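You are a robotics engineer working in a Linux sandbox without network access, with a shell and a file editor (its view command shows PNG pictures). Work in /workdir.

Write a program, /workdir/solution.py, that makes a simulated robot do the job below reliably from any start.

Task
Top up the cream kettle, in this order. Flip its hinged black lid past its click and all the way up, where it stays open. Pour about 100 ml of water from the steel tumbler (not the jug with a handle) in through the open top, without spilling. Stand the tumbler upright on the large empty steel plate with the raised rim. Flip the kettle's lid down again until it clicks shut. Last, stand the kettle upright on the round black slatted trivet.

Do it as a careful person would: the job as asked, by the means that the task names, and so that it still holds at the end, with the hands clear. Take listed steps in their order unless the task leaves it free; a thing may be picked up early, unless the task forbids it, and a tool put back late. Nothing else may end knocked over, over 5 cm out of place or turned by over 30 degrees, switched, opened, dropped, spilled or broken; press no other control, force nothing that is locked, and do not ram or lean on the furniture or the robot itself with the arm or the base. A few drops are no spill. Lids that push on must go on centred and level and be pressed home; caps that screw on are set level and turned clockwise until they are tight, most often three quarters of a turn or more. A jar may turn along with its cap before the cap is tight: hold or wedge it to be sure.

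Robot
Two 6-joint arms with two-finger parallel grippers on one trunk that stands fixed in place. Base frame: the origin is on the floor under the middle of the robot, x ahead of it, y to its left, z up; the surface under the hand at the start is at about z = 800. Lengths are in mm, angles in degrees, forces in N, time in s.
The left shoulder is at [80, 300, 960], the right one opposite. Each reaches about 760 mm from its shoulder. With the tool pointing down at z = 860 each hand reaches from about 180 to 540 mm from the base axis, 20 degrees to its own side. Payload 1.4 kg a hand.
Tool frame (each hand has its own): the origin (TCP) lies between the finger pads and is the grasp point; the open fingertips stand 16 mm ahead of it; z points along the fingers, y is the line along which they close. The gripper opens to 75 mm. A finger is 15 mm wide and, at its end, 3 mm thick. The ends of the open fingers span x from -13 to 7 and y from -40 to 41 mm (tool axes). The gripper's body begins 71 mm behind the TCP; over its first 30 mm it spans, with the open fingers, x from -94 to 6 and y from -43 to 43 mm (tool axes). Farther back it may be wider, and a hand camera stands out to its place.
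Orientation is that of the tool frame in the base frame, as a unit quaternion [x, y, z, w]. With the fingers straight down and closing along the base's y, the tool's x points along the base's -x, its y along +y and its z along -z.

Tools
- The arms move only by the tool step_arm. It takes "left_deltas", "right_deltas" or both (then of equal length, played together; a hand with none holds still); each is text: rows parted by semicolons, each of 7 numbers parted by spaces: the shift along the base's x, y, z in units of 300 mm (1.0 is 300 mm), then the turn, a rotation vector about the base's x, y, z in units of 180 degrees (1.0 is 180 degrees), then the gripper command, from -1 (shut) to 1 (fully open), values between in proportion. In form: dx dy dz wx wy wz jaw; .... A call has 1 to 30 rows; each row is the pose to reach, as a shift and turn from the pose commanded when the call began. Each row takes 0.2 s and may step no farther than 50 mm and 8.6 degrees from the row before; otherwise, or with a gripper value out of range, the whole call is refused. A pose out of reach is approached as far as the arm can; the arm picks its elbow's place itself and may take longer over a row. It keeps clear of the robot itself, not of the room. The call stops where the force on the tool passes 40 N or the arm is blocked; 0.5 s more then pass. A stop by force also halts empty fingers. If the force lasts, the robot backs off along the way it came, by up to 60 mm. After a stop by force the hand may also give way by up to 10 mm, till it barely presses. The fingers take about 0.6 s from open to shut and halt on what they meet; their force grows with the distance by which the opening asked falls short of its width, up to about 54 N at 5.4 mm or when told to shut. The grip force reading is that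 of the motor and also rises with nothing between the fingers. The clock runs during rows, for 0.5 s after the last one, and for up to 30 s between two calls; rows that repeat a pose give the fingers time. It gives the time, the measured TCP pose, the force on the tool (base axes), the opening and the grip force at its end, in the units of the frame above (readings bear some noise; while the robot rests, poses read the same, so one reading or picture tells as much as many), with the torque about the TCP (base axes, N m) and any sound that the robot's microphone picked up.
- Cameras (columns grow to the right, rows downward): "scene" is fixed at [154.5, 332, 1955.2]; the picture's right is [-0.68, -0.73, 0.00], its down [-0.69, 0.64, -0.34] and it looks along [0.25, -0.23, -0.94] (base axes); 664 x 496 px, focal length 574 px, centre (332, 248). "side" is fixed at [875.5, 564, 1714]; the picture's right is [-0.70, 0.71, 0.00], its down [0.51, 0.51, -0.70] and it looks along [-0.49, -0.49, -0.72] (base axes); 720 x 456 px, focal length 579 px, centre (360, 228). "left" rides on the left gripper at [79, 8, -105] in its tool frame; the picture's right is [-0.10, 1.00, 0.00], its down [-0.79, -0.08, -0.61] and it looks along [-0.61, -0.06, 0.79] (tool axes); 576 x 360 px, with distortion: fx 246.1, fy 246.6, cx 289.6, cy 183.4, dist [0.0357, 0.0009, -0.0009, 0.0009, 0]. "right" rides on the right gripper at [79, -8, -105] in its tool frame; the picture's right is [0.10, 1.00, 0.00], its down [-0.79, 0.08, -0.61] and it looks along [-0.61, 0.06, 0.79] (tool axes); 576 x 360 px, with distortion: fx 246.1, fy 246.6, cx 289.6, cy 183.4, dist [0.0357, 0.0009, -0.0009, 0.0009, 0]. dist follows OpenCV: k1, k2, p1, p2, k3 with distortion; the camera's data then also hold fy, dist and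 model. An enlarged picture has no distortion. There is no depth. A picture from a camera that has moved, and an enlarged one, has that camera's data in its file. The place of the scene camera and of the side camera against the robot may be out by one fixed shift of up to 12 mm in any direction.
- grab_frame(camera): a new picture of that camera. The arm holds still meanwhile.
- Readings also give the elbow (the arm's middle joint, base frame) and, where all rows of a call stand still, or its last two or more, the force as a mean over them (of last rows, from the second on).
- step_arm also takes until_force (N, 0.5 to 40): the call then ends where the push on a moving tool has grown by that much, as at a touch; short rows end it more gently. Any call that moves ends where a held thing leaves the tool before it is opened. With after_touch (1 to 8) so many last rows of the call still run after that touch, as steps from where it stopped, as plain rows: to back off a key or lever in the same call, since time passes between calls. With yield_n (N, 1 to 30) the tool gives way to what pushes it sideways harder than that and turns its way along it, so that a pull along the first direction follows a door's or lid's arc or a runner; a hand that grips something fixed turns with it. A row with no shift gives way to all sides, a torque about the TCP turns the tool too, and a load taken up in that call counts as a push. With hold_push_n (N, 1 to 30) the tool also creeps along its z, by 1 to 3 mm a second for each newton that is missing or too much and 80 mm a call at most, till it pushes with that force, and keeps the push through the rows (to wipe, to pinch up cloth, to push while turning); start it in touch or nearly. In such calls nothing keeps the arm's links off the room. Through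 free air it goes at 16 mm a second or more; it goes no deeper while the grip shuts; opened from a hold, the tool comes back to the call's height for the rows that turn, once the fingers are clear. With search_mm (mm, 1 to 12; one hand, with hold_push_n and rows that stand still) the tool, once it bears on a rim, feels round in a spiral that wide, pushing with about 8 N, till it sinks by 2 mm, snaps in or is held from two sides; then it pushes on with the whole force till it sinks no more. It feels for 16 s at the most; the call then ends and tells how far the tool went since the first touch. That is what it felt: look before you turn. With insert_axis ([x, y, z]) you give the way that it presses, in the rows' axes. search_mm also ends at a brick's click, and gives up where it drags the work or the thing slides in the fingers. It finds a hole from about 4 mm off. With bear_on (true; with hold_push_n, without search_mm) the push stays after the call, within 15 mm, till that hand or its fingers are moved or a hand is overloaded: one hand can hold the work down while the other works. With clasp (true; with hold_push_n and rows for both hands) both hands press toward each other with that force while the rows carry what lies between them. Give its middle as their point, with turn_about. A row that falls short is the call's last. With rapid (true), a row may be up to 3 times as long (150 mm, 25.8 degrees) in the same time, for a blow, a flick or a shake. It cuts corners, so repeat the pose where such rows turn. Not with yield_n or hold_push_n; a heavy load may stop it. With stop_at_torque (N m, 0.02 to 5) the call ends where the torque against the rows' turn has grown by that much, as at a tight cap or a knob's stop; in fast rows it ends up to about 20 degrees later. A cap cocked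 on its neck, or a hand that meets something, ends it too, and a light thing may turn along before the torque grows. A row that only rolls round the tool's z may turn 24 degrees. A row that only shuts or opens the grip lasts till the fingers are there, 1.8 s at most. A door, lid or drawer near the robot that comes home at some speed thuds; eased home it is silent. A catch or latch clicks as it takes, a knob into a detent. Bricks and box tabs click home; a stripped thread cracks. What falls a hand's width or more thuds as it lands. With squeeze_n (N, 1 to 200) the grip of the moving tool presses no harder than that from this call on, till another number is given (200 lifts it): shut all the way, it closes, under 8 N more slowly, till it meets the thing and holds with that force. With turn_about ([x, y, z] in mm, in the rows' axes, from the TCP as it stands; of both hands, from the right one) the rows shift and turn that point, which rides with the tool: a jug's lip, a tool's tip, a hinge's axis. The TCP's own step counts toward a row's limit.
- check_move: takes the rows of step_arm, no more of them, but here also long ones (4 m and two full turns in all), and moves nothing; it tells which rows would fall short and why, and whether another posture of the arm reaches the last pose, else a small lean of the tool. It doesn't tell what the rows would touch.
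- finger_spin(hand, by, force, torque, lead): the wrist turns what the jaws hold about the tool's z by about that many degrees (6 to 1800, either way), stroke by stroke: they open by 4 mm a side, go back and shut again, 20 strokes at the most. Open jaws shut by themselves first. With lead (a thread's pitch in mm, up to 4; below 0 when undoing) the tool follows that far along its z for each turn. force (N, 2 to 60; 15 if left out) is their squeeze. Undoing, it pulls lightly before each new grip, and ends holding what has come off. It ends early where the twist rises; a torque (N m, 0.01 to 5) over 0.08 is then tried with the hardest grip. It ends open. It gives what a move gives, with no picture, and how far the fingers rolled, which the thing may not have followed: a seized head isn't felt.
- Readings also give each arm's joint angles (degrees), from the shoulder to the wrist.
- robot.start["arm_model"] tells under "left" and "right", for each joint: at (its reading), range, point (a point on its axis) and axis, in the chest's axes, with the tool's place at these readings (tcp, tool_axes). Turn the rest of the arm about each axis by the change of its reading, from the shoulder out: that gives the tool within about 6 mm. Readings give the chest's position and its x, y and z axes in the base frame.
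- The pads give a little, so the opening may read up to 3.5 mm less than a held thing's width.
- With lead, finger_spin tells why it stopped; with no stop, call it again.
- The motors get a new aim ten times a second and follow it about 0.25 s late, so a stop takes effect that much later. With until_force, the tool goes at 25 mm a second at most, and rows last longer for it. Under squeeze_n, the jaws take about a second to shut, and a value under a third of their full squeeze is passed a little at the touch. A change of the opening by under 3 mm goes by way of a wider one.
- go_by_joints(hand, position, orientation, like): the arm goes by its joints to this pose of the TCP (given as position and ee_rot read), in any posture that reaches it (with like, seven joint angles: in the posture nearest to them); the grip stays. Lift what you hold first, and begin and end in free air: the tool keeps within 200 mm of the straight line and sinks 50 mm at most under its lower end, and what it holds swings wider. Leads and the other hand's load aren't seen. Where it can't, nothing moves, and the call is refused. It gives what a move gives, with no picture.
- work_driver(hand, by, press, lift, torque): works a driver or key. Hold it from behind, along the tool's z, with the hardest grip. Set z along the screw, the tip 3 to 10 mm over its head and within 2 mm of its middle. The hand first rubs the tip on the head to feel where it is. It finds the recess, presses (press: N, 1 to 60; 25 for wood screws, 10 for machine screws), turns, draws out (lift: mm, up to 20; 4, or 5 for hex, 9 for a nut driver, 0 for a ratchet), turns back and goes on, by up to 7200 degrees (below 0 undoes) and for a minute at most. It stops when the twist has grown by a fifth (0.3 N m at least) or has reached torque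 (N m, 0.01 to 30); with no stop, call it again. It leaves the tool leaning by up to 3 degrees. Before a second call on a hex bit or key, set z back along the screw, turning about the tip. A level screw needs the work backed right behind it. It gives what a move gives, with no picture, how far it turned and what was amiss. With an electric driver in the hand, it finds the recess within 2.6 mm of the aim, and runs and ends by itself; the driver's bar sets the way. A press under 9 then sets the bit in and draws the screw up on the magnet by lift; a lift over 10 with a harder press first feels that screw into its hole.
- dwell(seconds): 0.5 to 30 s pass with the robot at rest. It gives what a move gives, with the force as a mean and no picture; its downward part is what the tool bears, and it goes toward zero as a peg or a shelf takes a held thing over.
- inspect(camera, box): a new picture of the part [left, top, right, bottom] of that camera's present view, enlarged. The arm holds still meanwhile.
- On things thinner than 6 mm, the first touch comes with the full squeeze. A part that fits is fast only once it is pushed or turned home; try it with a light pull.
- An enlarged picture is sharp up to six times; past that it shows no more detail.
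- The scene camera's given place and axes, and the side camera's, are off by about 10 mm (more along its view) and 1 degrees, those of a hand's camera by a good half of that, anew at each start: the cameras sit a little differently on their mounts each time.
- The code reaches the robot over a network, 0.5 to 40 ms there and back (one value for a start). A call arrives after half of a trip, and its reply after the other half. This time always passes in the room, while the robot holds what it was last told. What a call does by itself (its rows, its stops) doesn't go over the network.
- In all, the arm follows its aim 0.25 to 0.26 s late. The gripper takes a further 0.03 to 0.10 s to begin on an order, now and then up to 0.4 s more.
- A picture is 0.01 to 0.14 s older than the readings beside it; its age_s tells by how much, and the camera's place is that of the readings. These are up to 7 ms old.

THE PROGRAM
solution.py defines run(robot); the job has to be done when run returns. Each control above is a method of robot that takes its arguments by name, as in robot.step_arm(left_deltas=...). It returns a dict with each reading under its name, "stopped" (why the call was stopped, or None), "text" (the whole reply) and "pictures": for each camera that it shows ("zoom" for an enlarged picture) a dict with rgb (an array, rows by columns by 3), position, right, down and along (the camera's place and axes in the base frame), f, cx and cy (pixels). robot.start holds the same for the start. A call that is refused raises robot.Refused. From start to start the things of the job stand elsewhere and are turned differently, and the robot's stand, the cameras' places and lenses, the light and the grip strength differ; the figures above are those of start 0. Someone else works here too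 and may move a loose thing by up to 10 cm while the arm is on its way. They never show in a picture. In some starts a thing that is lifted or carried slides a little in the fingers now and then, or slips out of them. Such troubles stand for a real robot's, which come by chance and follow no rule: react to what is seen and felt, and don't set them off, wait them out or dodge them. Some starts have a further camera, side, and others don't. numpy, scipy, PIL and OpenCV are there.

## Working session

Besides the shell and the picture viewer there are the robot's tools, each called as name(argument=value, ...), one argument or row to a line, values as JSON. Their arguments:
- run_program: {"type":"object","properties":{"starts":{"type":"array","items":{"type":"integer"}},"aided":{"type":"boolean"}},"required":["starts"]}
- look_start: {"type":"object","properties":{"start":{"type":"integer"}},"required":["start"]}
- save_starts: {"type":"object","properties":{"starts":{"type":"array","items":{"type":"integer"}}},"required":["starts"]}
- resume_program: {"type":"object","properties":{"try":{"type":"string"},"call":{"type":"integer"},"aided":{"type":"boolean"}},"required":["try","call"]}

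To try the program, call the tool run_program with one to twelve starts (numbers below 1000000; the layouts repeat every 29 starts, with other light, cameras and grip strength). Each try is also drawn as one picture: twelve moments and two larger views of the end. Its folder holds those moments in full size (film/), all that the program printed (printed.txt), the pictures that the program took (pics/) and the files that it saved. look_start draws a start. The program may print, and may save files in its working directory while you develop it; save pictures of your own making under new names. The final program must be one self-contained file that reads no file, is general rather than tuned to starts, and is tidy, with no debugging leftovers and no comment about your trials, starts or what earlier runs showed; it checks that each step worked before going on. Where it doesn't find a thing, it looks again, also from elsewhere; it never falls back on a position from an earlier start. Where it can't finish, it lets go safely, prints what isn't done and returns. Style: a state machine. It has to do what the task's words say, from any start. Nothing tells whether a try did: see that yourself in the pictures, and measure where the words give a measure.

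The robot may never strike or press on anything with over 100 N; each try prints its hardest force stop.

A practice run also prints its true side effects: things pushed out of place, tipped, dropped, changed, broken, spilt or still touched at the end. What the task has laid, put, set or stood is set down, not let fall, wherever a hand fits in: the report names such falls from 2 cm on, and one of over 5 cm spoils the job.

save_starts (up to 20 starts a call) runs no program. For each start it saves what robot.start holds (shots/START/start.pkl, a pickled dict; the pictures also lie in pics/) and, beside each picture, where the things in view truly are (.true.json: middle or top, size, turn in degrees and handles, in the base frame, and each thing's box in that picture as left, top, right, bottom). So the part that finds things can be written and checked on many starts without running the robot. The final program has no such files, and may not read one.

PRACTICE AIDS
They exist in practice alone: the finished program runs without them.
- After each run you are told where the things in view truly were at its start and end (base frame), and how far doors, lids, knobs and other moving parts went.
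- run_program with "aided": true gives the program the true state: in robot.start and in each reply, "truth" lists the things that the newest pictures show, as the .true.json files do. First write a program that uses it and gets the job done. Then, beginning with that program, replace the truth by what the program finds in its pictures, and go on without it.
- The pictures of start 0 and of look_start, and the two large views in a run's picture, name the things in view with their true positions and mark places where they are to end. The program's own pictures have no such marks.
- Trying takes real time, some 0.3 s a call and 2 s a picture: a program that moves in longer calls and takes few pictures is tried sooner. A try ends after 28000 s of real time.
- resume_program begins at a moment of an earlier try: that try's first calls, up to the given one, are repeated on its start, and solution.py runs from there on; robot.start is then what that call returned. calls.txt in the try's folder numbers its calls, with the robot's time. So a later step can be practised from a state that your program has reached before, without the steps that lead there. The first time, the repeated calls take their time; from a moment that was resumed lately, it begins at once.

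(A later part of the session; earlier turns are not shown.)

```bash
cd /workdir; cat src/a_head.py src/b_mesh.py src/c_shapes.py src/d_vision.py
```

```text
"""Top up the kettle: open its lid, pour from the tumbler, put the tumbler on the plate,
shut the lid and stand the kettle on the trivet.

Things are found by fitting the outlines of their shapes to edges in the pictures. Moves are
planned on the arm's joints against those shapes. Lengths are in mm, angles in degrees.
"""
import copy
from dataclasses import dataclass, replace
from itertools import product

import cv2
import numpy as np
from scipy import ndimage
from scipy.optimize import least_squares
from scipy.spatial import cKDTree
from scipy.spatial.transform import Rotation

X, Y, Z = np.eye(3)
COUNTER = 800.0


class Trouble(Exception):
    """A step did not work out."""


class Moved(Trouble):
    """A thing is no longer where it was seen."""


class OutOfReach(Trouble):
    """No arm has room for a step as things stand."""


# ---------------------------------------------------------------- geometry

def rot(vector):
    return Rotation.from_rotvec(np.asarray(vector, float), degrees=True).as_matrix()


def turn_of(matrix):
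    return Rotation.from_matrix(matrix).as_rotvec(degrees=True)


def heading(angle):
    return np.array([np.cos(np.radians(angle)), np.sin(np.radians(angle)), 0.0])


def bearing(vector):
    return np.degrees(np.arctan2(vector[1], vector[0]))


def wrap(angle):
    return (angle + 180.0) % 360.0 - 180.0


def length(vector):
    return np.linalg.norm(vector, axis=-1)


def unit(vector):
    return vector / np.maximum(length(vector), 1e-9)[..., None]


class Pose:
    """A rigid placement; calling it carries points from its own frame to the outer one."""

    def __init__(self, p=(0.0, 0.0, 0.0), R=np.eye(3)):
        self.p, self.R = np.array(p, float), R

    def __call__(self, points):
        return np.asarray(points, float) @ self.R.T + self.p

    def __matmul__(self, other):
        return Pose(self(other.p), self.R @ other.R)

    def inverse(self):
        return Pose(-self.p @ self.R, self.R.T)

    def shifted(self, shift):
        return Pose(self.p + shift, self.R)

    def turned(self, turn, about=None):
        about = self.p if about is None else about
        R = rot(turn)
        return Pose(about + R @ (self.p - about), R @ self.R)

    def nudged(self, change):
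        return self.shifted(change[:3]).turned(change[3:6])

    def toward(self, other, share):
        return Pose(self.p + share * (other.p - self.p),
                    rot(share * turn_of(other.R @ self.R.T)) @ self.R)

    @property
    def yaw(self):
        return bearing(self.R[:, 0])

    @property
    def tilt(self):
        return np.degrees(np.arccos(np.clip(self.R[2, 2], -1.0, 1.0)))


def standing(x, y, yaw=0.0, z=COUNTER):
    return Pose((x, y, z), rot(yaw * Z))


def slid(pose, change):
    """A standing pose after a shift along x and y and a turn about z."""
    return pose.shifted((change[0], change[1], 0.0)).turned(change[2] * Z)


def grid(half, step):
    """Level shifts that fill a square."""
    ticks = np.arange(-half, half + step / 2, step)
    return np.array([(x, y, 0.0) for x in ticks for y in ticks])


# ---------------------------------------------------------------- meshes

@dataclass
class Mesh:
    """Quads, and for each edge its two ends, its two quads and whether it always shows."""
    points: np.ndarray
    quads: np.ndarray
    ends: np.ndarray
    sides: np.ndarray
    marked: np.ndarray

    def __add__(self, other):
        n, f = len(self.points), len(self.quads)
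        return Mesh(np.vstack([self.points, other.points]), np.vstack([self.quads, other.quads + n]),
                    np.vstack([self.ends, other.ends + n]), np.vstack([self.sides, other.sides + f]),
                    np.concatenate([self.marked, other.marked]))

    def placed(self, pose):
        return replace(self, points=pose(self.points))


def joined(meshes):
    meshes = list(meshes)
    return sum(meshes[1:], meshes[0]) if meshes else None


def skin(rings, marks=(), ribs=False):
    """The surface through closed rings of points; marked rings (and ribs) are visible creases."""
    n, m = rings.shape[:2]
    point = np.arange(n * m).reshape(n, m)
    beside = np.roll(point, -1, 1)
    quad = point[:-1]
    padded = np.vstack([quad[:1], quad, quad[-1:]])

    def table(*columns):
        return np.stack(columns, -1).reshape(-1, len(columns))

    return Mesh(rings.reshape(-1, 3).astype(float), table(point[:-1], beside[:-1], beside[1:], point[1:]),
                np.vstack([table(point, beside), table(point[:-1], point[1:])]),
                np.vstack([table(padded[:-1], padded[1:]), table(quad, np.roll(quad, 1, 1))]),
                np.concatenate([np.repeat(np.isin(np.arange(n), marks), m), np.full(quad.size, ribs)]))


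def circles(profile, count=48):
    """Level rings from (radius, height) pairs."""
    r, z = np.array(profile, float).T[:, :, None]
    a = np.arange(count) * 2 * np.pi / count
    return np.stack([r * np.cos(a), r * np.sin(a), z + 0 * a], -1)


def tube(path, radius):
    """Rings round a path of (x, z) pairs in the plane y = 0."""
    path = np.insert(np.array(path, float), 1, 0.0, 1)
    across = np.cross(unit(np.gradient(path, axis=0)), Y)
    a = np.arange(16)[:, None] * np.pi / 8
    return path[:, None] + radius * (np.cos(a) * across[:, None] + np.sin(a) * Y)


def rounded(path):
    """A path with its corners cut smooth."""
    path = np.array(path, float)
    for _ in range(2):
        cuts = np.stack([0.75 * path[:-1] + 0.25 * path[1:], 0.25 * path[:-1] + 0.75 * path[1:]], 1)
        path = np.vstack([path[:1], cuts.reshape(-1, 2)[1:-1], path[-1:]])
    return path


def prism(outline, low, high):
    """An upright block on a convex outline of (x, y) pairs."""
    outline = np.array(outline, float)
    middle = 0 * outline + outline.mean(0)
    levels = ((middle, low), (outline, low), (outline, high), (middle, high))
    return skin(np.array([np.insert(xy, 2, z, 1) for xy, z in levels]), (1, 2))


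def box(low, high):
    return prism([(low[0], low[1]), (high[0], low[1]), (high[0], high[1]), (low[0], high[1])], low[2], high[2])


def cloud(mesh, spacing):
    """Points spread over a mesh, about so far apart."""
    patches = []
    for a, b, c, d in mesh.points[mesh.quads]:
        u = np.linspace(0, 1, int(2 * max(length(b - a), length(c - d)) / spacing) + 2)[:, None]
        v = np.linspace(0, 1, int(2 * max(length(d - a), length(c - b)) / spacing) + 2)[:, None, None]
        patches.append(((1 - v) * (a + u * (b - a)) + v * (d + u * (c - d))).reshape(-1, 3))
    points = np.vstack(patches)
    return points[np.unique(np.round(points / spacing), axis=0, return_index=True)[1]]


# ---------------------------------------------------------------- shapes

# The kettle's frame stands on its axis, with x toward the handle and the hinge.
HINGE = np.array([61.7, 0.0, 199.0])
KNOB = np.array([-13.2, 0.0, 222.5])
TOP_BAR = np.array([103.5, 0.0, 179.5])
MOUTH = 196.0
LID_OPEN = 82.0
TUMBLER_HEIGHT = 96.0
LIP_RADIUS = 38.0
PLATE_FLOOR = 5.0
TRIVET_TOP = 18.0


def kettle_radius(z):
    return np.interp(z, (16.4, 35, 110, 193), (78.6, 77.6, 69.2, 59.2))


def kettle_body(spout):
    wall = [(kettle_radius(z), z) for z in (16.4, 35, 110, 150, 165, 178, 187, 193, MOUTH)]
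    rings = circles([(70, 0)] + wall + [(55.7, MOUTH), (57.2, 184), (0, 149)], 72)
    aside = 180 - np.abs(np.degrees(np.arctan2(rings[..., 1], rings[..., 0])))
    bulge = spout * np.exp(-(aside / 18) ** 2) * np.clip((rings[..., 2] - 149) / 47, 0, 1) ** 2
    rings[..., :2] += unit(rings[..., :2]) * bulge[..., None]
    return skin(rings, (1, 8))


def kettle_window():
    corners = np.array([(x, 0.5 - kettle_radius(z), z) for x, z in ((-14.3, 45), (14.3, 45), (14.3, 146), (-14.3, 146))])
    return skin(np.array([corners, 0 * corners + corners.mean(0)]), (0,))


def kettle_lid():
    dome = circles([(0, 191.3), (52, 191.3), (52, 197), (59, 197), (58, 201), (40, 205.3), (20, 208.5), (0, 209.3)])
    dome[..., 0] = np.maximum(dome[..., 0], -42.2)
    knob = circles([(5, 205), (5, 218.2), (10.4, 218.7), (12.3, 221.2), (12.3, 223.3), (9.4, 226.3), (0, 227.2)], 24)
    return skin(dome) + skin(knob + KNOB[0] * X)


def trivet_slat(y):
    half = np.sqrt(81 ** 2 - y ** 2)
    return box((-half, y - 4, 13.3), (half, y + 4, 17.3))


def stand_shape():
    a, b = 224.4, 92.3
    return (box((-78.9, -432.8, 795.9), (163.3, 432.8, 858.1))
            + skin(circles([(43.6, 858.1), (43.6, 862.6), (25.5, 862.6), (25.5, 1500)], 24) - 46 * X, (1,))
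            + prism([(a, -b), (a, b), (b, a), (-b, a), (-a, b), (-a, -b), (-b, -a), (b, -a)], 0, 45)
            + skin(circles([(84.1, 130), (84.1, 795.9)], 32)))


def finger_shape():
    sections = [(16, -3.9, 5.6, 0.2, 2.7), (12, -8.4, 6.2, 0.1, 3.4), (0, -18.6, 5.9, 0.2, 5.5),
                (-15, -32.5, 6.6, 1.2, 8.5), (-30, -46.2, 6.3, 2.1, 15.3), (-50, -72, 6.1, 3, 23.8),
                (-66, -94, 5, 4, 24.8)]
    rings = np.array([[(x0, y0, z), (x0, y1, z), (x1, y1, z), (x1, y0, z)] for z, x0, x1, y0, y1 in sections])
    return np.concatenate([0 * rings[:1] + rings[0].mean(0), rings])


def fingers(gap):
    rings = finger_shape() + gap / 2 * Y
    return skin(rings) + skin(rings[:, ::-1] * (1, -1, 1))


def lid_pose(angle):
    return Pose().turned(angle * Y, HINGE)


def kettle_shape(lid):
    return SHAPES["kettle"] + LID.placed(lid_pose(lid))


HANDLE = skin(tube(rounded([(57, 177), (101, 182), (121, 165), (122.6, 113), (126, 60), (105, 42), (72, 37)]), 11.5))
SWITCH = box((97.4, -12, 19), (125.7, 12, 26)).placed(Pose(R=rot(-60.2 * Z)))
LID = kettle_lid()
PALM = box((-95, -75, -100), (7, 75, -56))
STAND = stand_shape()
TRIVET_RING = skin(circles([(80.9, 11.3), (90, 11.3), (90, 16.3), (80.9, 16.3), (80.9, 11.3)], 64))
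SHAPES = {
    "kettle": kettle_body(21.3) + kettle_window() + HANDLE + SWITCH,
    "tumbler": skin(circles([(0, 0), (24, 0), (27, 4), (35.5, 91), (39, 95.3), (37.5, TUMBLER_HEIGHT),
                             (35.1, 95), (26, 4), (0, 3)]), (6,)),
    "plate": skin(circles([(96, 0), (105.3, 18), (108.3, 21.6), (104.3, 21), (93.7, 4), (0, 4)], 64), (4,)),
    "trivet": TRIVET_RING + joined(trivet_slat(20.3 * k) for k in range(-3, 4)),
}


# ---------------------------------------------------------------- outlines in pictures

class View:
    """A picture, the pose of its camera, and balls (x, y, z, radius) that may hide things in it."""

    def __init__(self, picture, balls=()):
        axes = np.array([picture["right"], picture["down"], picture["along"]], float).T
        self.pose = Pose(picture["position"], Rotation.from_matrix(axes).as_matrix())
        self.f = np.array([picture["f"], picture.get("fy", picture["f"])], float)
        self.centre = np.array([picture["cx"], picture["cy"]], float) - 0.5
        self.balls = np.reshape(balls, (-1, 4))
        self.rgb = np.ascontiguousarray(picture["rgb"], np.uint8)
        if "dist" in picture:
            lens = np.array([[self.f[0], 0, self.centre[0]], [0, self.f[1], self.centre[1]], [0, 0, 1]])
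            self.rgb = cv2.undistort(self.rgb, lens, np.array(picture["dist"], float))
        self.size = np.array(self.rgb.shape[1::-1])
        self.tone = cv2.GaussianBlur(np.sqrt(self.rgb.astype(np.float32) + 4), (0, 0), 0.8)
        self.slope = np.dstack([cv2.Sobel(self.tone, -1, 1, 0, scale=0.125),
                                cv2.Sobel(self.tone, -1, 0, 1, scale=0.125)])
        self.grain = 0.06 + 2.5 * float(np.median(np.abs(self.slope[::4, ::4])))

    def from_pose(self, pose):
        other = copy.copy(self)
        other.pose = pose
        return other

    def unhidden(self):
        other = copy.copy(self)
        other.balls = self.balls[:0]
        return other

    def depth(self, points):
        return (points - self.pose.p) @ self.pose.R[:, 2]

    def scale(self, point):
        """Pixels to the millimetre at a point."""
        return self.f[0] / np.maximum(self.depth(point), 30.0)

    def project(self, points):
        local = (points - self.pose.p) @ self.pose.R
        return local[..., :2] / np.maximum(local[..., 2:], 5.0) * self.f + self.centre

    def shows(self, points, border=4):
        uv = self.project(points)
        return np.all((uv > border) & (uv < self.size - 1 - border), -1) & (self.depth(points) > 20)

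    def edge_field(self, blur):
        """Edge strength times cos and sin of twice the edge's direction: clutter averages to zero."""
        gx, gy = self.slope[..., :3], self.slope[..., 3:]
        power = (gx * gx + gy * gy).mean(2, keepdims=True)
        field = np.dstack([(gx * gx - gy * gy).mean(2), (2 * gx * gy).mean(2)]) / (power + self.grain ** 2)
        return cv2.GaussianBlur(field, (0, 0), blur)


def sample(image, uv):
    """Values of an image at a two-dimensional array of pixel places; zero outside it."""
    return cv2.remap(image, np.clip(uv, -99, 9999).astype(np.float32), None, cv2.INTER_LINEAR)


def behind_balls(points, eye, balls):
    """Which points a ball hides from the eye."""
    rays, far = unit(points - eye), length(points - eye)
    centres = balls[:, :3] - eye
    along = rays @ centres.T
    crossed = length(centres) ** 2 - along ** 2 < balls[:, 3] ** 2
    return np.any(crossed & (along > balls[:, 3]) & (along < far[:, None] + balls[:, 3]), 1)


def cross2(a, b):
    return a[..., 0] * b[..., 1] - a[..., 1] * b[..., 0]


class Outline:
    """Evenly spread points on the visible silhouettes and creases of a mesh."""

    def __init__(self, view, mesh, count=400, cover=None, border=4):
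        whole = mesh if cover is None else mesh + cover
        uv, depth = view.project(whole.points), view.depth(whole.points)
        corner = uv[whole.quads]
        front = cross2(corner[:, 2] - corner[:, 0], corner[:, 3] - corner[:, 1]) < 0
        ends = mesh.ends[mesh.marked | (front[mesh.sides[:, 0]] != front[mesh.sides[:, 1]])]
        ends = ends[depth[ends].min(1) > 20]
        spans = length(np.diff(np.clip(uv[ends], -view.size, 2 * view.size), axis=1)[:, 0])
        total = np.concatenate([[0.0], np.cumsum(spans)])
        places = (np.arange(count if total[-1] > 0 else 0) + 0.5) * total[-1] / count
        edge = np.searchsorted(total, places) - 1
        self.ends, self.share = ends[edge], ((places - total[edge]) / spans[edge])[:, None]
        points = self.on(mesh)
        keep = view.shows(points, border) & ~behind_balls(points, view.pose.p, view.balls)
        keep[keep] = ~self._covered(view, points[keep], whole.quads, uv, depth)
        self.ends, self.share = self.ends[keep], self.share[keep]
        self.points = points[keep]
        self.uv = view.project(self.points)
        self.tangent = unit(uv[self.ends[:, 1]] - uv[self.ends[:, 0]])
        self.normal = self.tangent[:, ::-1] * (1, -1)

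    def __len__(self):
        return len(self.ends)

    def on(self, mesh):
        """The same points on another placement of the mesh."""
        return (1 - self.share) * mesh.points[self.ends[:, 0]] + self.share * mesh.points[self.ends[:, 1]]

    @staticmethod
    def _covered(view, points, quads, uv, depth):
        faces = np.vstack([quads[:, :3], quads[:, (0, 2, 3)]])
        faces = faces[depth[faces].min(1) > 5]
        low, high, at = uv[faces].min(1), uv[faces].max(1), view.project(points)
        i, j = np.nonzero((at[:, :1] >= low[:, 0]) & (at[:, :1] <= high[:, 0])
                          & (at[:, 1:] >= low[:, 1]) & (at[:, 1:] <= high[:, 1]))
        spokes = uv[faces[j]] - at[i, None]
        areas = cross2(np.roll(spokes, -1, 1), np.roll(spokes, -2, 1))
        inside = np.all(areas > 0, 1) | np.all(areas < 0, 1)
        i, j, areas = i[inside], j[inside], areas[inside]
        surface = areas.sum(1) / (areas / depth[faces[j]]).sum(1)
        return np.isin(np.arange(len(points)), i[surface < view.depth(points)[i] - 1.5])

    def agreement(self, field, uv):
        """Mean edge support for each set of pixel places of these points."""
        nx, ny = self.normal.T
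        wanted = np.stack([nx * nx - ny * ny, 2 * nx * ny], -1).astype(np.float32)
        return np.einsum("cpk,pk->c", sample(field, uv), wanted) / len(self)

    def match(self, view, reach):
        """For each point the offset in pixels to the likeliest edge across it, and its strength."""
        steps = np.arange(-int(2 * reach) - 2, int(2 * reach) + 3)
        line = self.uv[:, None] + steps[:, None] * self.normal[:, None]
        slope = np.mean([sample(view.slope, line + k * self.tangent[:, None]) for k in (-1.5, 0, 1.5)], 0)
        slope = slope.reshape(len(self), len(steps), 2, 3)
        across = np.sqrt((np.einsum("psdc,pd->psc", slope, self.normal) ** 2).mean(2))
        along = np.sqrt((np.einsum("psdc,pd->psc", slope, self.tangent) ** 2).mean(2))
        before, here, after = across[:, :-2], across[:, 1:-1], across[:, 2:]
        clean = np.maximum(here - 1.5 * along[:, 1:-1], 0) * ((here >= before) & (here > after))
        strength = clean ** 2 / (clean ** 2 + view.grain ** 2)
        merit = strength * clean ** 0.3 * np.exp(-0.5 * (steps[1:-1] / reach) ** 2)
        best = np.arange(len(self)), merit.argmax(1)
        nudge = 0.5 * (after - before)[best] / np.maximum((2 * here - before - after)[best], 1e-6)
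        return steps[1:-1][best[1]] + np.clip(nudge, -0.5, 0.5), strength[best]


def fit(scene, start, spread, reaches, prior=None, count=400):
    """Fit parameters so that outlines lie on edges.

    scene(parameters) lists (view, mesh, cover) triples; prior and spread tell what is known
    beforehand; reaches are the search widths of the rounds, in mm. Gives the parameters and for
    each triple the share of its outline that lies on an edge.
    """
    x, spread = np.array(start, float), np.array(spread, float)
    prior = x.copy() if prior is None else np.array(prior, float)
    for reach in reaches:
        terms = scene(x)
        nudged = [scene(x + 0.01 * step) for step in np.eye(len(x))]
        rows, misses, trust, widths, owner = [], [], [], [], []
        for k, (view, mesh, cover) in enumerate(terms):
            line = Outline(view, mesh, count, cover)
            if len(line) < 8:
                continue
            width = max(reach * float(np.median(view.scale(line.points))), 1.2)
            miss, strength = line.match(view, width)
            moved = np.array([n[k][0].project(line.on(n[k][1])) - line.uv for n in nudged])
            rows.append((moved * line.normal).sum(2).T / 0.01)
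            misses.append(miss)
            trust.append(strength)
            widths.append(np.full(len(line), width))
            owner.append(np.full(len(line), k))
        if not rows:
            return x, np.zeros(len(terms))
        rows, misses, trust, widths, owner = map(np.concatenate, (rows, misses, trust, widths, owner))
        step = np.zeros(len(x))
        for slack in (1.0, 0.7, 0.5, 0.4, 0.3, 0.3):
            weight = trust / (1 + ((misses - rows @ step) / (slack * widths)) ** 2) / widths ** 2
            step = np.linalg.solve((rows.T * weight) @ rows + np.diag(spread ** -2.0),
                                   rows.T @ (weight * misses) + (prior - x) / spread ** 2)
        x = x + step
    hits = trust * (np.abs(misses - rows @ step) < widths)
    return x, np.array([hits[owner == k].sum() / max((owner == k).sum(), 1) for k in range(len(terms))])


def best_shift(terms, half):
    """The shift of some meshes, up to so many mm each way, that best lays them on the edges."""
    step = half / 10
    shifts = np.array(list(product(np.arange(-10, 11) * step, repeat=3)))
    scores = -0.02 * length(shifts) / half
    for view, mesh, cover in terms:
        line = Outline(view, mesh, 300, cover)
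        if len(line) > 20:
            field = view.edge_field(max(0.5 * step * float(np.median(view.scale(line.points))), 1.0))
            scores += line.agreement(field, view.project(line.points + shifts[:, None]))
    return shifts[scores.argmax()]


def aim_error(view, mesh, cover, pixels):
    """The turn of a camera that best slides an outline onto the edges in its picture."""
    line = Outline(view, mesh, 500, cover)
    if len(line) < 20:
        return np.zeros(3)
    shifts = grid(pixels, pixels / 24)[:, :2]
    best = shifts[line.agreement(view.edge_field(max(pixels / 24, 1.0)), line.uv + shifts[:, None]).argmax()]
    seen, expected = (unit(view.pose.R @ np.append((line.uv.mean(0) + shift - view.centre) / view.f, 1))
                      for shift in (best, 0))
    return np.degrees(np.cross(seen, expected))
```

```bash
cd /workdir; cat src/h_search.py src/i_eyes.py src/j_water.py
```

```text
# ---------------------------------------------------------------- finding things

ROUND_PART = {**SHAPES, "kettle": kettle_body(0.0) + skin(circles([(0, 200), (58, 200), (0, 210)])),
              "trivet": TRIVET_RING}
KETTLE_BOUNDS = circles([(125, 20), (125, 185), (70, 300)], 12).reshape(-1, 3)
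YAWS = {"kettle": range(0, 360, 8), "trivet": range(0, 180, 6), "tumbler": [0], "plate": [0]}


def peaks(view, field, shape, count):
    """The places on the counter, within the arms' reach, where a round shape agrees best with the edges."""
    places, scores, shifts = [], [], grid(57, 3)
    for x, y in product(range(380, 750, 117), range(-470, 600, 117)):
        line = Outline(view, shape.placed(standing(x, y)), 160, border=-1000)
        if len(line) > 25:
            places.append(shifts + (x, y, COUNTER))
            scores.append(line.agreement(field, view.project(line.points + shifts[:, None])))
    if not places:
        return
    places, scores = np.vstack(places), np.concatenate(scores)
    for _ in range(count):
        best = places[scores.argmax()]
        scores[length(places - best) < 25] = -1
        yield best


def candidates(view, name, shape, cover=None):
    """Likely poses of a thing in a wide picture, the best first, each with its score."""
    field, shifts, found = view.edge_field(1.0), grid(8, 2), []
    for place in peaks(view, field, ROUND_PART[name], 5):
        tries = []
        for yaw in YAWS[name]:
            pose = Pose(place, rot(yaw * Z))
            line = Outline(view, shape.placed(pose), 400, cover)
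            if len(line) > 40:
                scores = line.agreement(field, view.project(line.points + shifts[:, None]))
                tries.append((scores.max() * len(line) / (len(line) + 60), pose.shifted(shifts[scores.argmax()])))
        found += sorted(tries, key=lambda one: -one[0])[:1]
    return sorted(found, key=lambda one: -one[0])


def likeliest(view, meshes, cover, slack):
    """The index of the mesh whose outline lies best on the edges, give or take so many mm."""
    field = view.edge_field(slack * view.scale(meshes[0].points.mean(0)))
    lines = [Outline(view, mesh, 500, cover) for mesh in meshes]
    return int(np.argmax([line.agreement(field, line.uv[None])[0] if len(line) > 20 else -1 for line in lines]))


def fit_standing(view, shape, pose, cover):
    """The pose, near the one given, in which a standing shape lies on the edges, and its support."""
    line, shifts = Outline(view, shape.placed(pose), 400, cover), grid(21, 1.5)
    if len(line) > 20:
        scores = line.agreement(view.edge_field(view.scale(pose.p)), view.project(line.points + shifts[:, None]))
        pose = pose.shifted(shifts[np.argmax(scores - 0.002 * length(shifts))])
    x, support = fit(lambda x: [(view, shape.placed(slid(pose, x)), cover)], np.zeros(3), (8, 8, 4),
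                     (6, 4, 3, 2, 1.5, 1.2), count=600)
    return slid(pose, x), support[0]


def lid_angle(view, kettle, cover):
    cover = cover + SHAPES["kettle"].placed(kettle)
    angles = np.arange(0.0, LID_OPEN + 1, 2)
    angle = angles[likeliest(view, [LID.placed(kettle @ lid_pose(angle)) for angle in angles], cover, 1.2)]
    return fit(lambda x: [(view, LID.placed(kettle @ lid_pose(x[0])), cover)], [angle], [2], (2, 1.5, 1))[0][0]


@dataclass
class Finding:
    """A thing's pose (and lid angle) in a view, the share of its outline in view, and of that the share on edges."""
    view: View
    pose: Pose
    lid: float
    share: float
    support: float


class Eyes:
    """Keeps the room's picture of the things, and the arms' errors, true to what the cameras show."""

    SURE = 0.5      # share of an outline that lies on edges when the thing is really there

    def __init__(self, robot, room):
        self.robot, self.room = robot, room
        self.frames = {name: View(picture) for name, picture in robot.start["pictures"].items()}
        self.scene = self.frames["scene"].pose
        self.usual = dict.fromkeys(SHAPES, 0.0)     # the support that each thing had when first found

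    def picture(self, camera, pose, points=None, balls=()):
        """A new view from a camera that stands at pose, enlarged round some points."""
        frame = self.frames[camera].from_pose(pose)
        if points is None:
            return View(self.robot.grab_frame(camera=camera)["pictures"][camera], balls).from_pose(pose)
        uv = np.clip(frame.project(points), 0, frame.size)
        pad = 25 * frame.scale(points.mean(0))
        half = np.clip(((np.ptp(uv, axis=0) / 2 + pad) / frame.size).max(), 1 / 12, 1 / 2) * frame.size
        middle = np.clip((uv.min(0) + uv.max(0)) / 2, half, frame.size - half)
        corners = [int(round(value)) for value in (*(middle - half), *(middle + half))]
        return View(self.robot.inspect(camera=camera, box=corners)["pictures"]["zoom"], balls).from_pose(pose)

    def look(self, points=None, arm=None):
        """A view from overhead, or from an arm's camera."""
        balls = np.vstack([other.balls(other.pose) for other in self.room.arms if other is not arm]) + (0, 0, 0, 6)
        if arm:
            return self.picture(arm.name, arm.pose @ arm.mount, points, balls)
        return self.picture("scene", self.scene, points, balls)

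    def cover(self, *names):
        """All that may hide the things named."""
        room = self.room
        return joined([(fingers(arm.gap) + PALM).placed(arm.pose) for arm in room.arms]
                      + [room.placed(name) for name in room.poses if name not in names])

    def survey(self):
        """Find all things, and the overhead camera's true pose from them and the robot's own stand."""
        given, spread = self.frames["scene"].pose, [3, 3, 3, 0.6, 0.6, 0.6]
        wide = self.look().from_pose(given)
        error, _ = fit(lambda x: [(wide.from_pose(given.nudged(x)), STAND, None)],
                       [0, 0, 0, *aim_error(wide, STAND, None, 24)], spread, (12, 8, 5, 3), np.zeros(6), 800)
        self.scene = given.nudged(error)
        self.room.poses.clear()
        findings = {name: self.find(name, wide=wide.from_pose(self.scene)) for name in SHAPES}
        views = {name: finding.view for name, finding in findings.items() if finding}
        found = dict(self.room.poses)
        parts = {name: (self.room.shape(name), self.cover(name)) for name in views}

        def poses(x):
            return {name: slid(found[name], x[6 + 3 * k:]) for k, name in enumerate(views)}

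        def scene(x):
            camera = given.nudged(x)
            return [(wide.from_pose(camera), STAND, None)] + [
                (views[name].from_pose(camera), parts[name][0].placed(pose), parts[name][1])
                for name, pose in poses(x).items()]

        x, support = fit(scene, [*error] + [0, 0, 0] * len(views), spread + [20, 20, 5] * len(views),
                         (3, 2, 1.5, 1, 1), np.zeros(6 + 3 * len(views)), 800)
        self.scene = given.nudged(x)
        self.room.poses.update(poses(x))
        self.usual.update(zip(views, support[1:]))
        note("survey", x[:6], support * 100); [note_pose("  ", n, p) for n, p in self.room.poses.items()]  #D

    def measure(self, name, pose, arm=None):
        """Fit a standing thing near a pose."""
        shape, cover, lid = self.room.shape(name), self.cover(name), self.room.lid
        view = self.look(pose(KETTLE_BOUNDS if name == "kettle" else shape.points), arm)
        pose, support = fit_standing(view, shape, pose, cover)
        if name == "kettle":
            if support < 0.78:
                ways = [(pose.turned(yaw * Z), lid) for yaw in range(0, 360, 5) for lid in (0.0, LID_OPEN)]
                pose, lid = ways[likeliest(view, [kettle_shape(lid).placed(pose) for pose, lid in ways], cover, 2.5)]
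                pose, support = fit_standing(view, kettle_shape(lid), pose, cover)
            lid = lid_angle(view, pose, cover)
            shape = kettle_shape(lid)
            pose, support = fit_standing(view, shape, pose, cover)
        placed = shape.placed(pose)
        share = len(Outline(view, placed, 200, cover)) / max(len(Outline(view.unhidden(), placed, 200, border=-1000)), 1)
        note_pose("measure", name, pose, "lid", lid, "sup", support, "share", share); note_fit(name, [(view, placed, cover)])  #D
        return Finding(view, pose, lid, share, support)

    def accept(self, name, finding):
        self.room.poses[name], self.room.lid = finding.pose, finding.lid
        return finding

    def convincing(self, name, finding, share_of_usual=0.75):
        return finding.support > max(self.SURE, share_of_usual * self.usual[name])

    def find(self, name, arm=None, wide=None):
        """Search for a thing all over a view."""
        for score, pose in candidates(wide or self.look(arm=arm), name, self.room.shape(name), self.cover(name))[:3]:
            note("candidate", name, score)  #D
            finding = self.measure(name, self.room.resting(name, pose), arm)
            if self.convincing(name, finding) and finding.share > 0.25:
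                return self.accept(name, finding)
        return None

    def check(self, name):
        """See whether a thing is where it was, else search for it. Tells whether its place is known."""
        if name not in self.room.poses:
            return bool(self.find(name))
        here = self.measure(name, self.room.poses[name])
        if here.share < 0.4:
            return here.support > self.SURE or bool(self.find(name)) or self.room.bears(name)
        if self.convincing(name, here, 0.9):
            return bool(self.accept(name, here))
        return bool(self.find(name) or here.support > self.SURE and self.accept(name, here))

    def confirm(self, name):
        """Make sure, as far as it shows from overhead, that a thing has not been moved."""
        pose = self.room.poses[name]
        here = self.measure(name, pose)
        turned = name == "kettle" and abs(wrap(here.pose.yaw - pose.yaw)) > 5
        if here.share > 0.3 and (turned or length(here.pose.p - pose.p) > 6 or not self.convincing(name, here, 0.65)):
            raise Moved(f"the {name} has been moved")

    def water(self):
        """Millilitres in the standing tumbler, or None if the water's edge does not show clearly."""
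        pose = self.room.poses["tumbler"]
        level, clearness = water_level(self.look(pose(SHAPES["tumbler"].points)), pose)
        note("water", level, clearness, water_volume(level))  #D
        return water_volume(level) if clearness > 0.88 else None

    def calibrate_mount(self, arm):
        """Find where a hand's camera sits, from the outlines of the fingers."""
        given = arm.first_reading.inverse() @ self.frames[arm.name].pose
        shots = []
        for gap in (20, 75):
            arm.set_jaw(gap)
            tips = fingers(75).points
            shots.append((self.picture(arm.name, given, tips[tips[:, 2] > -40]), fingers(arm.gap), PALM))
        arm.mount = self.fit_mount(given, shots)

    def fit_mount(self, given, shots):
        def scene(x):
            return [(view.from_pose(given.nudged(x)), shape, cover) for view, shape, cover in shots]

        x, support = fit(scene, [*-best_shift(shots, 28), 0, 0, 0], [4] * 3 + [0.2] * 3,
                         (4, 3, 2, 1.5, 1, 0.7, 0.5), np.zeros(6))
        note("mount", x, support * 100); note_fit("mount", scene(x)[1:])  #D
        if support.min() < self.SURE:
            raise Trouble("a hand's camera does not show the fingers clearly")
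        return given.nudged(x)

    def camera_pose(self, arm, view):
        """Where a hand's camera stood, from the things in its view, and the support for that."""
        hand = (fingers(arm.gap) + PALM).placed(arm.mount.inverse())
        things = joined(self.room.placed(name) for name in self.room.poses)

        def scene(change):
            camera = view.pose.nudged(change)
            return [(view.from_pose(camera), things, hand.placed(camera))]

        turn = aim_error(view, self.room.placed("kettle"), hand.placed(view.pose), 42)
        turn, _ = fit(lambda x: scene(np.append(np.zeros(3), x)), turn, (4, 4, 4), (12, 9, 6), np.zeros(3), 2000)
        change, support = fit(scene, [0, 0, 0, *turn], [5] * 3 + [4] * 3, (8, 6, 4, 3, 2, 2), np.zeros(6), 2000)
        note("camera", arm.name, change, support * 100); note_fit("camera", scene(change))  #D
        return view.pose.nudged(change), support[0]

    def calibrate_joints(self, arm, sightings):
        """Find an arm's joint offsets from its camera's true poses; a sighting is (joints, pose)."""
        target = self.room.poses["kettle"](100 * Z)

        def misses(error):
            rows = [error[:6] / 3, error[6:] / 2]
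            for q, seen in sightings:
                camera = arm.true_pose(q, error) @ arm.mount
                rows += [turn_of(camera.R @ seen.R.T) / 0.5, (camera.inverse()(target) - seen.inverse()(target)) / 2]
            return np.concatenate(rows)

        arm.error = arm.offsets = least_squares(misses, np.zeros(9), loss="soft_l1").x
        note("offsets", arm.name, arm.error, "rest", np.abs(misses(arm.error)[9:].reshape(-1, 6)).max(0) * [.5, .5, .5, 2, 2, 2])  #D

    def sight(self, arm, name):
        """Trim an arm's error by a close look at the thing that it is about to take."""
        shape, cover = self.room.placed(name), self.cover(name)
        view = self.look(shape.points, arm)
        shift, support = fit(lambda x: [(view, shape.placed(Pose(x)), cover)], best_shift([(view, shape, cover)], 18),
                             (1.5, 1.5, 1.5), (2.5, 1.5, 1.2, 1), np.zeros(3), 700)
        note("sight", arm.name, name, shift, support * 100); note_fit("sight", [(view, shape.placed(Pose(shift)), cover)])  #D
        if support[0] < 0.45:
            raise Moved(f"the {name} is not where it was")
        arm.error = arm.error - np.append(np.zeros(6), shift)

    def see_load(self, arm):
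        """Find how a thing lies in the hand, from overhead and from the hand's own camera."""
        load, hand = arm.load, arm.pose
        shape, cover = self.room.shape(load.name), self.cover(load.name)
        pose = hand @ load.pose
        views = [self.look(pose(shape.points)), self.look(pose(shape.points), arm)]

        def lying(x):
            return pose.turned(x[3:6], hand.p).shifted(x[:3])

        def scene(x):
            placed = shape.placed(lying(x))
            return [(views[0].from_pose(self.scene.shifted(x[6:])), placed, cover), (views[1], placed, cover)]

        x, support = fit(scene, np.zeros(9), [4, 4, 4, 3, 3, 3, 1, 1, 1], (10, 8, 6, 4, 3, 2, 1.5, 1.2), count=600)
        note_pose("see_load", load.name, lying(x), x, support * 100); note_fit("load", scene(x))  #D
        if support.max() < 0.4:
            raise Trouble(f"the {load.name} is not seen in the hand")
        load.pose = hand.inverse() @ lying(x)
        arm.error = arm.error - np.append(np.zeros(6), x[6:])


# ---------------------------------------------------------------- water

PORTION = 100.0


def water_volume(level, tilt=0.0):
    """Millilitres in the tumbler when, so tilted, the water stands at a level on its low side."""
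    z = np.arange(3.25, TUMBLER_HEIGHT, 0.5)
    r = inner_radius(z)
    reach = (inner_radius(level) + (z - level) / max(np.tan(np.radians(tilt)), 0.007)) / r
    angle = np.arccos(np.clip(reach, -1, 1))
    return np.sum(r ** 2 * (angle - np.sin(angle) * np.cos(angle))) * 0.5 / 1000


def tumbler_weight(volume):
    return 0.8 + volume / 100


def inner_radius(z):
    return np.interp(z, (4, 95), (26.0, 35.1))


def tilt_keeping(volume):
    """The tilt at which so much water just stays in the tumbler."""
    tilts = np.arange(88.0, 0, -2)
    return np.interp(volume, [water_volume(TUMBLER_HEIGHT, tilt) for tilt in tilts], tilts)


def water_level(view, tumbler):
    """The level at which the pale water most clearly ends at the wall, and how clearly (1 at most)."""
    levels = np.arange(8, 90, 0.5)
    rings = tumbler(circles(np.c_[inner_radius(levels), levels], 180))
    to_rim = (tumbler.p[2] + TUMBLER_HEIGHT - rings[..., 2:]) / (view.pose.p[2] - rings[..., 2:])
    shown = length((rings + to_rim * (view.pose.p - rings) - tumbler.p)[..., :2]) < 34
    uv = view.project(rings)
    outward = (sample(view.slope, uv)[..., 2::3] * unit(uv - uv.mean(1, keepdims=True))).sum(2)
    clearness = (np.tanh(-outward / view.grain) * shown).sum(1) / np.maximum(shown.sum(1), 30)
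    clearness = ndimage.gaussian_filter1d(clearness, 1.0)
    note("levels", [(float(levels[i]), round(float(clearness[i]), 2)) for i in np.argsort(-clearness) if clearness[i] == clearness[max(i - 5, 0):i + 6].max()][:4])  #D
    return levels[clearness.argmax()], clearness.max()
```

```bash
cd /workdir; cat src/e_arm.py src/f_room.py
```

```text
# ---------------------------------------------------------------- arms

JOINT_RANGE = np.array([(-140, 140), (-88, 118), (25, 175), (-88, 88), (-88, 88), (-118, 118)], float)
STIFFNESS = np.radians([80e3, 80e3, 80e3, 10e3, 10e3, 10e3])    # N mm to the degree
FRICTION = np.array([0.12, 0.25, 0.35, 0.32, 0.17, 0.17])       # degrees by which a joint trails
LOAD_FRICTION = 0.06
FINGER_CLOUD = cloud(skin(finger_shape()), 9)


def tool(azimuth, pitch, roll=0.0):
    """Axes of a hand that points along an azimuth and so far below level."""
    return rot(azimuth * Z) @ rot((90 + pitch) * Y) @ rot(roll * Z)


def backed(pose, distance):
    return pose.shifted(-distance * pose.R[:, 2])


def span(a, b):
    """Length of a move, with a turn counted as the way that a point 300 mm out goes."""
    return max(length(b.p - a.p), 5.3 * length(turn_of(b.R @ a.R.T)))


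def steps_between(a, b, longest):
    count = int(span(a, b) / longest) + 1
    return [a.toward(b, (k + 1) / count) for k in range(count)]


def string_of_balls(a, b, radius, count):
    return np.insert(np.linspace(a, b, count), 3, radius, 1)


@dataclass
class Load:
    """What a hand holds: its pose and its centre of mass in the tool frame, and the gap it leaves."""
    name: str
    pose: Pose
    centre: np.ndarray
    gap: float
    weight: float = 0.0


class Arm:
    """One arm. Its poses are true ones: readings corrected by joint offsets and a small shift."""

    def __init__(self, robot, name):
        self.robot, self.name = robot, name
        self.side = 1.0 if name == "left" else -1.0
        self.base = np.array([60.0, 300.0 * self.side, 960.0])
        self.park = Pose((245.0, 300.0 * self.side, 1080.0), tool(0, 40))
        self.error = self.offsets = np.zeros(9)
        self.lean = np.zeros(6)
        self.load = None
        self.mount = None
        self.jaw = 75.0
        self.read(robot.start)
        self.first_reading = self.reading
        self.aim = self.reading         # where the hand is meant to be
        self.command = self.reading     # the order for that, from which the next rows count
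        self.sent = self.reading        # what the robot has been told in all, corrections included

    def holding(self, load):
        """This arm as it would be with a load, for planning."""
        other = copy.copy(self)
        other.load, other.gap = load, load.gap
        return other

    def read(self, reply):
        self.reading = Pose(reply[self.name + "_position"],
                            Rotation.from_quat(reply[self.name + "_ee_rot"]).as_matrix())
        self.q = self.solve(self.reading)
        self.gap = reply[self.name + "_finger_gap"]

    def solve(self, pose):
        wrist = pose.p - 166.3 * pose.R[:, 2] - 44 * pose.R[:, 0] - self.base
        swing = np.arctan2(wrist[1], wrist[0])
        c, s = np.cos(swing), np.sin(swing)
        R = np.array([[c, s, 0], [-s, c, 0], [0, 0, 1]]) @ pose.R
        pitch = np.arctan2(-R[2, 2], R[0, 2]) + np.pi / 2
        out, up = np.hypot(wrist[0], wrist[1]) - 20 - 74 * np.sin(pitch), wrist[2] - 74 * np.cos(pitch)
        bend = np.arccos(np.clip((out ** 2 + up ** 2 - 264 ** 2 - 252.2 ** 2) / (2 * 264 * 252.2), -1, 1))
        shoulder = np.arctan2(out, up) - np.arctan2(252.2 * np.sin(bend), 264 + 252.2 * np.cos(bend))
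        elbow = bend + np.radians(13.76)
        return np.degrees([swing, shoulder, elbow, pitch - shoulder - elbow,
                           -np.arcsin(np.clip(R[1, 2], -1, 1)), np.arctan2(R[1, 0], R[1, 1])])

    def chain(self, q):
        """Places and axes of the joints, and the pose of the tool."""
        out, across = heading(q[0]), heading(q[0] + 90)
        pitches = np.radians([q[1], q[1] + q[2] - 13.76, q[1] + q[2] + q[3]])[:, None]
        links = np.sin(pitches) * out + np.cos(pitches) * Z
        places = np.cumsum([self.base, 20 * out, 264 * links[0], 252.2 * links[1], 74 * links[2], 0 * Z], 0)
        wrist = np.array([np.cross(across, links[2]), across, links[2]]).T
        R = wrist @ rot(q[4] * X) @ rot(q[5] * Z)
        axes = np.array([Z, across, across, across, wrist[:, 0], R[:, 2]])
        return places, axes, Pose(places[5] + 166.3 * R[:, 2] + 44 * R[:, 0], R)

    def true_pose(self, q, error):
        return self.chain(q + error[:6])[2].shifted(error[6:])

    @property
    def pose(self):
        return self.true_pose(self.q, self.error)

    def joints(self, pose):
        return self.solve(pose.shifted(-self.error[6:])) - self.error[:6]

    def sag(self, q, weight):
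        """How far the joints give under the load."""
        if not weight:
            return np.zeros(6)
        places, axes, hand = self.chain(q)
        return weight * np.cross(axes, hand(self.load.centre) - places)[:, 2] / STIFFNESS

    def margin(self, pose):
        """Degrees left to the nearest joint limit."""
        q = self.joints(pose)
        ends = np.array([q, q + self.sag(q, self.load.weight if self.load else 0)])
        return min((ends - JOINT_RANGE[:, 0]).min(), (JOINT_RANGE[:, 1] - ends).min())

    def balls(self, pose):
        """Balls that wrap the arm, the gripper's body and the camera, without the fingers."""
        places, axes, _ = self.chain(self.solve(pose))
        return np.vstack([
            string_of_balls(places[1], places[2], 45, 7), string_of_balls(places[2], places[3], 40, 8),
            string_of_balls(places[3], places[4], 40, 3),
            string_of_balls(places[4], places[4] - 60 * axes[4], 42, 3),
            string_of_balls(places[4], pose((-44, 0, -105)), 40, 3),
            string_of_balls(pose((-72, -35, -80)), pose((-16, -35, -80)), 26, 3),
            string_of_balls(pose((-72, 35, -80)), pose((-16, 35, -80)), 26, 3),
            string_of_balls(pose((5, 0, -125)), pose((65, 8 * self.side, -112)), 12, 5),
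            [[*pose((84, 8 * self.side, -112)), 22]]])

    def order_for(self, q, weight):
        """The pose to command so that the soft joints come to rest at q."""
        sag = self.sag(q, weight)
        return self.chain(q + sag + self.lean * (FRICTION + LOAD_FRICTION * np.abs(sag)))[2]

    def follow(self, poses, speed=140.0, weight=None, touching=False):
        """Go smoothly through poses. Gives the sounds heard.

        In free air a move begins from where the hand is, so that errors do not add up. In touch
        it begins from the last aim, so that forces do not add up.
        """
        borne = self.load.weight if self.load else 0.0
        weight = borne if weight is None else weight
        if not touching:
            self.aim, self.command = self.pose, self.order_for(self.q, borne)
        way = sum(span(a, b) for a, b in zip([self.aim, *poses], poses))
        orders = self.leg(poses, int(max(way / (0.2 * speed), abs(weight - borne))) + 2, weight)
        return self.send(orders + orders[-1:])

    def leg(self, poses, rows, weight):
        """Orders that lead the aim through poses in so many rows, while the weight borne changes evenly."""
        borne = self.load.weight if self.load else 0.0
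        poses = [self.aim, *poses]
        marks = np.cumsum([0.0] + [span(a, b) + 1e-6 for a, b in zip(poses, poses[1:])])
        q = self.joints(self.aim)
        orders = [self.order_for(q, borne)]
        for time in np.arange(1, rows + 1) / rows:
            place = np.interp(marks[-1] * time ** 2 * (3 - 2 * time), marks, range(len(poses)))
            k = min(int(place), len(poses) - 2)
            before, q = q, self.joints(poses[k].toward(poses[k + 1], place - k))
            self.lean = np.clip(self.lean + (q - before) / 0.15, -1, 1)
            orders += steps_between(orders[-1], self.order_for(q, borne + time * (weight - borne)), 44)
        self.aim = poses[-1]
        if self.load:
            self.load.weight = weight
        return orders[1:]

    def send(self, orders, **options):
        heard = ""
        for first in range(0, len(orders), 30):
            part = orders[first:first + 30]
            rows = [(*(pose.p - self.command.p) / 300, *turn_of(pose.R @ self.command.R.T) / 180,
                     self.jaw / 37.5 - 1) for pose in part]
            text = ";".join(" ".join(f"{value:.6f}" for value in row) for row in rows)
            reply = self.robot.step_arm(**{self.name + "_deltas": text}, **options)
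            self.read(reply)
            self.sent = self.sent.nudged(np.array(rows[-1][:6]) * np.repeat((300, 180), 3))
            self.command = part[-1]
            heard += str(reply.get("heard", ""))
            note_move(self, reply)  #D
            if reply["stopped"]:
                self.aim, self.command, self.sent = self.pose, self.reading, self.reading
                raise Trouble(f"the {self.name} arm was stopped: {reply['stopped']}")
        return heard

    def settle(self, pose, within=2.0, tries=3):
        """Correct the hand's pose in free air till it is near enough."""
        for _ in range(tries):
            if length(self.pose.p - pose.p) < within and span(self.pose, pose) < 2.5 * within:
                return
            self.follow([pose], speed=50)

    def creep(self, start, goal, shares=(0.4, 0.75, 1.0), speed=50.0):
        """Go along a line in legs, each of which makes up for the error of the one before."""
        for share in shares:
            self.follow([start.toward(goal, share)], speed)

    def relax(self):
        """Stop pushing, pulling and bearing: command the pose in which the hand is."""
        self.command, self.lean = self.sent, np.zeros(6)
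        self.send(steps_between(self.sent, self.reading, 12))
        self.aim = self.true_pose(self.solve(self.command), self.error)
        if self.load:
            self.load.weight = 0.0

    def set_jaw(self, gap, squeeze=200):
        self.jaw = gap
        self.send([self.command] * 3, squeeze_n=squeeze)


# ---------------------------------------------------------------- what is where

TREES = {name: cKDTree(cloud(shape, 5)) for name, shape in {**SHAPES, "lid": LID}.items()}
CARRIED = {"tumbler": cloud(SHAPES["tumbler"], 14), "kettle": cloud(SHAPES["kettle"], 24)}
JUTTING = cloud(HANDLE + SWITCH, 10)
BASES = {"tumbler": ("plate", PLATE_FLOOR), "kettle": ("trivet", TRIVET_TOP)}


class Room:
    """The known places of the things, and the free space that they leave to the arms."""

    def __init__(self, arms):
        self.arms = arms
        self.poses = {}
        self.lid = 0.0

    def imagined(self, kettle=None, lid=None):
        """This room with the kettle or its lid elsewhere, for planning."""
        other = copy.copy(self)
        other.poses = {**self.poses, "kettle": kettle or self.poses["kettle"]}
        other.lid = self.lid if lid is None else lid
        return other

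    def shape(self, name):
        return kettle_shape(self.lid) if name == "kettle" else SHAPES[name]

    def placed(self, name):
        for arm in self.arms:
            if arm.load and arm.load.name == name:
                return self.shape(name).placed(arm.pose @ arm.load.pose)
        return self.shape(name).placed(self.poses[name])

    def resting(self, name, pose):
        """A thing's pose, set upright on what lies under it."""
        base, height = BASES.get(name, (None, 0.0))
        on_base = base in self.poses and length((pose.p - self.poses[base].p)[:2]) < 75
        return standing(pose.p[0], pose.p[1], pose.yaw, COUNTER + height * on_base)

    def apart(self, name, other):
        return length((self.poses[name].p - self.poses[other].p)[:2])

    def bears(self, base, within=75.0):
        """Whether the plate or the trivet has its thing standing on it, so near to its middle."""
        return any(base == under and {name, base} <= self.poses.keys() and self.apart(name, base) < within
                   for name, (under, _) in BASES.items())

    def distance(self, name, balls):
        pose = self.poses["kettle"] @ lid_pose(self.lid) if name == "lid" else self.poses[name]
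        return (TREES[name].query(pose.inverse()(balls[:, :3]), distance_upper_bound=95)[0] - balls[:, 3]).min()

    def clearance(self, arm, pose, touch=(), gap=None):
        """Free space round an arm and its load; fingers and load may meet what touch names."""
        gap = arm.gap if gap is None else gap
        tips = [(FINGER_CLOUD + gap / 2 * Y) * (1, side, 1) for side in (1, -1)]
        if arm.load:
            tips.append(arm.load.pose(CARRIED[arm.load.name]))
        body = arm.balls(pose)
        whole = np.vstack([body, np.insert(pose(np.vstack(tips)), 3, 0.0, 1)])
        names = [name for name in self.poses if not (arm.load and arm.load.name == name)]
        names += ["lid"] * ("kettle" in names)
        gaps = [self.distance(name, body if name in touch else whole) for name in names
                if not (name == "tumbler" and name in touch)]
        if "counter" not in touch:
            gaps.append((whole[:, 2] - whole[:, 3]).min() - COUNTER)
        for other in self.arms:
            if other.name != arm.name:
                balls = other.balls(other.pose)
                balls = np.vstack([balls, [*other.pose((-30, 0, -30)), 65]])
                gaps.append((length(whole[:, None, :3] - balls[:, :3]) - whole[:, 3:] - balls[:, 3]).min() - 15)
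        return min(min(gaps), 50.0)

    def route(self, arm, goal, start=None):
        """Waypoints to a goal that keep clear of things and keep a load upright."""
        start = start or arm.pose
        ends = [(pose, self.clearance(arm, pose) - 3, min(arm.margin(pose) - 1, 3)) for pose in (start, goal)]
        floor = min(start.p[2], goal.p[2])

        def passable(a, b, wanted):
            poses = steps_between(a, b, 25)
            return (all(arm.margin(pose) > min(end[2] for end in ends) for pose in poses)
                    and all(self.clearance(arm, pose) > min(wanted, *(room + 0.15 * length(pose.p - end.p)
                                                                      for end, room, _ in ends))
                            for pose in poses[::3] + poses))

        detours = []
        for share, rise, pull, swing in product((0.5, 0.15, 0.85, 0.0, 1.0), (0, 50, 110, 180, 260),
                                                (0, 70, 150, -70), (0, 35, -35)):
            via = start.toward(goal, share)
            via = via.shifted(rise * Z - pull * heading(bearing(via.p - arm.base))).turned(swing * Z)
            detours.append([via, goal])
        if not arm.load:
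            joints = np.linspace(arm.solve(start), arm.solve(goal), 7)[1:-1]
            for rise in (0, 60, 130):
                detours.append([arm.chain(q)[2].shifted(rise * Z) for q in joints] + [goal])
            for back, rise in product((0, 60), (0, 60, 150)):
                detours.append([backed(start, back).shifted(rise * Z), arm.park,
                                backed(goal, back).shifted(rise * Z), goal])
        detours = [way for way in detours if min(pose.p[2] for pose in way) >= floor - 1]
        detours.sort(key=lambda way: sum(span(a, b) + length(b.p - a.p) for a, b in zip([start] + way, way)))
        for wanted in (35, 20):
            for way in detours:
                if all(passable(a, b, wanted) for a, b in zip([start] + way, way)):
                    return way
        raise Trouble(f"the {arm.name} arm has no free way")
```

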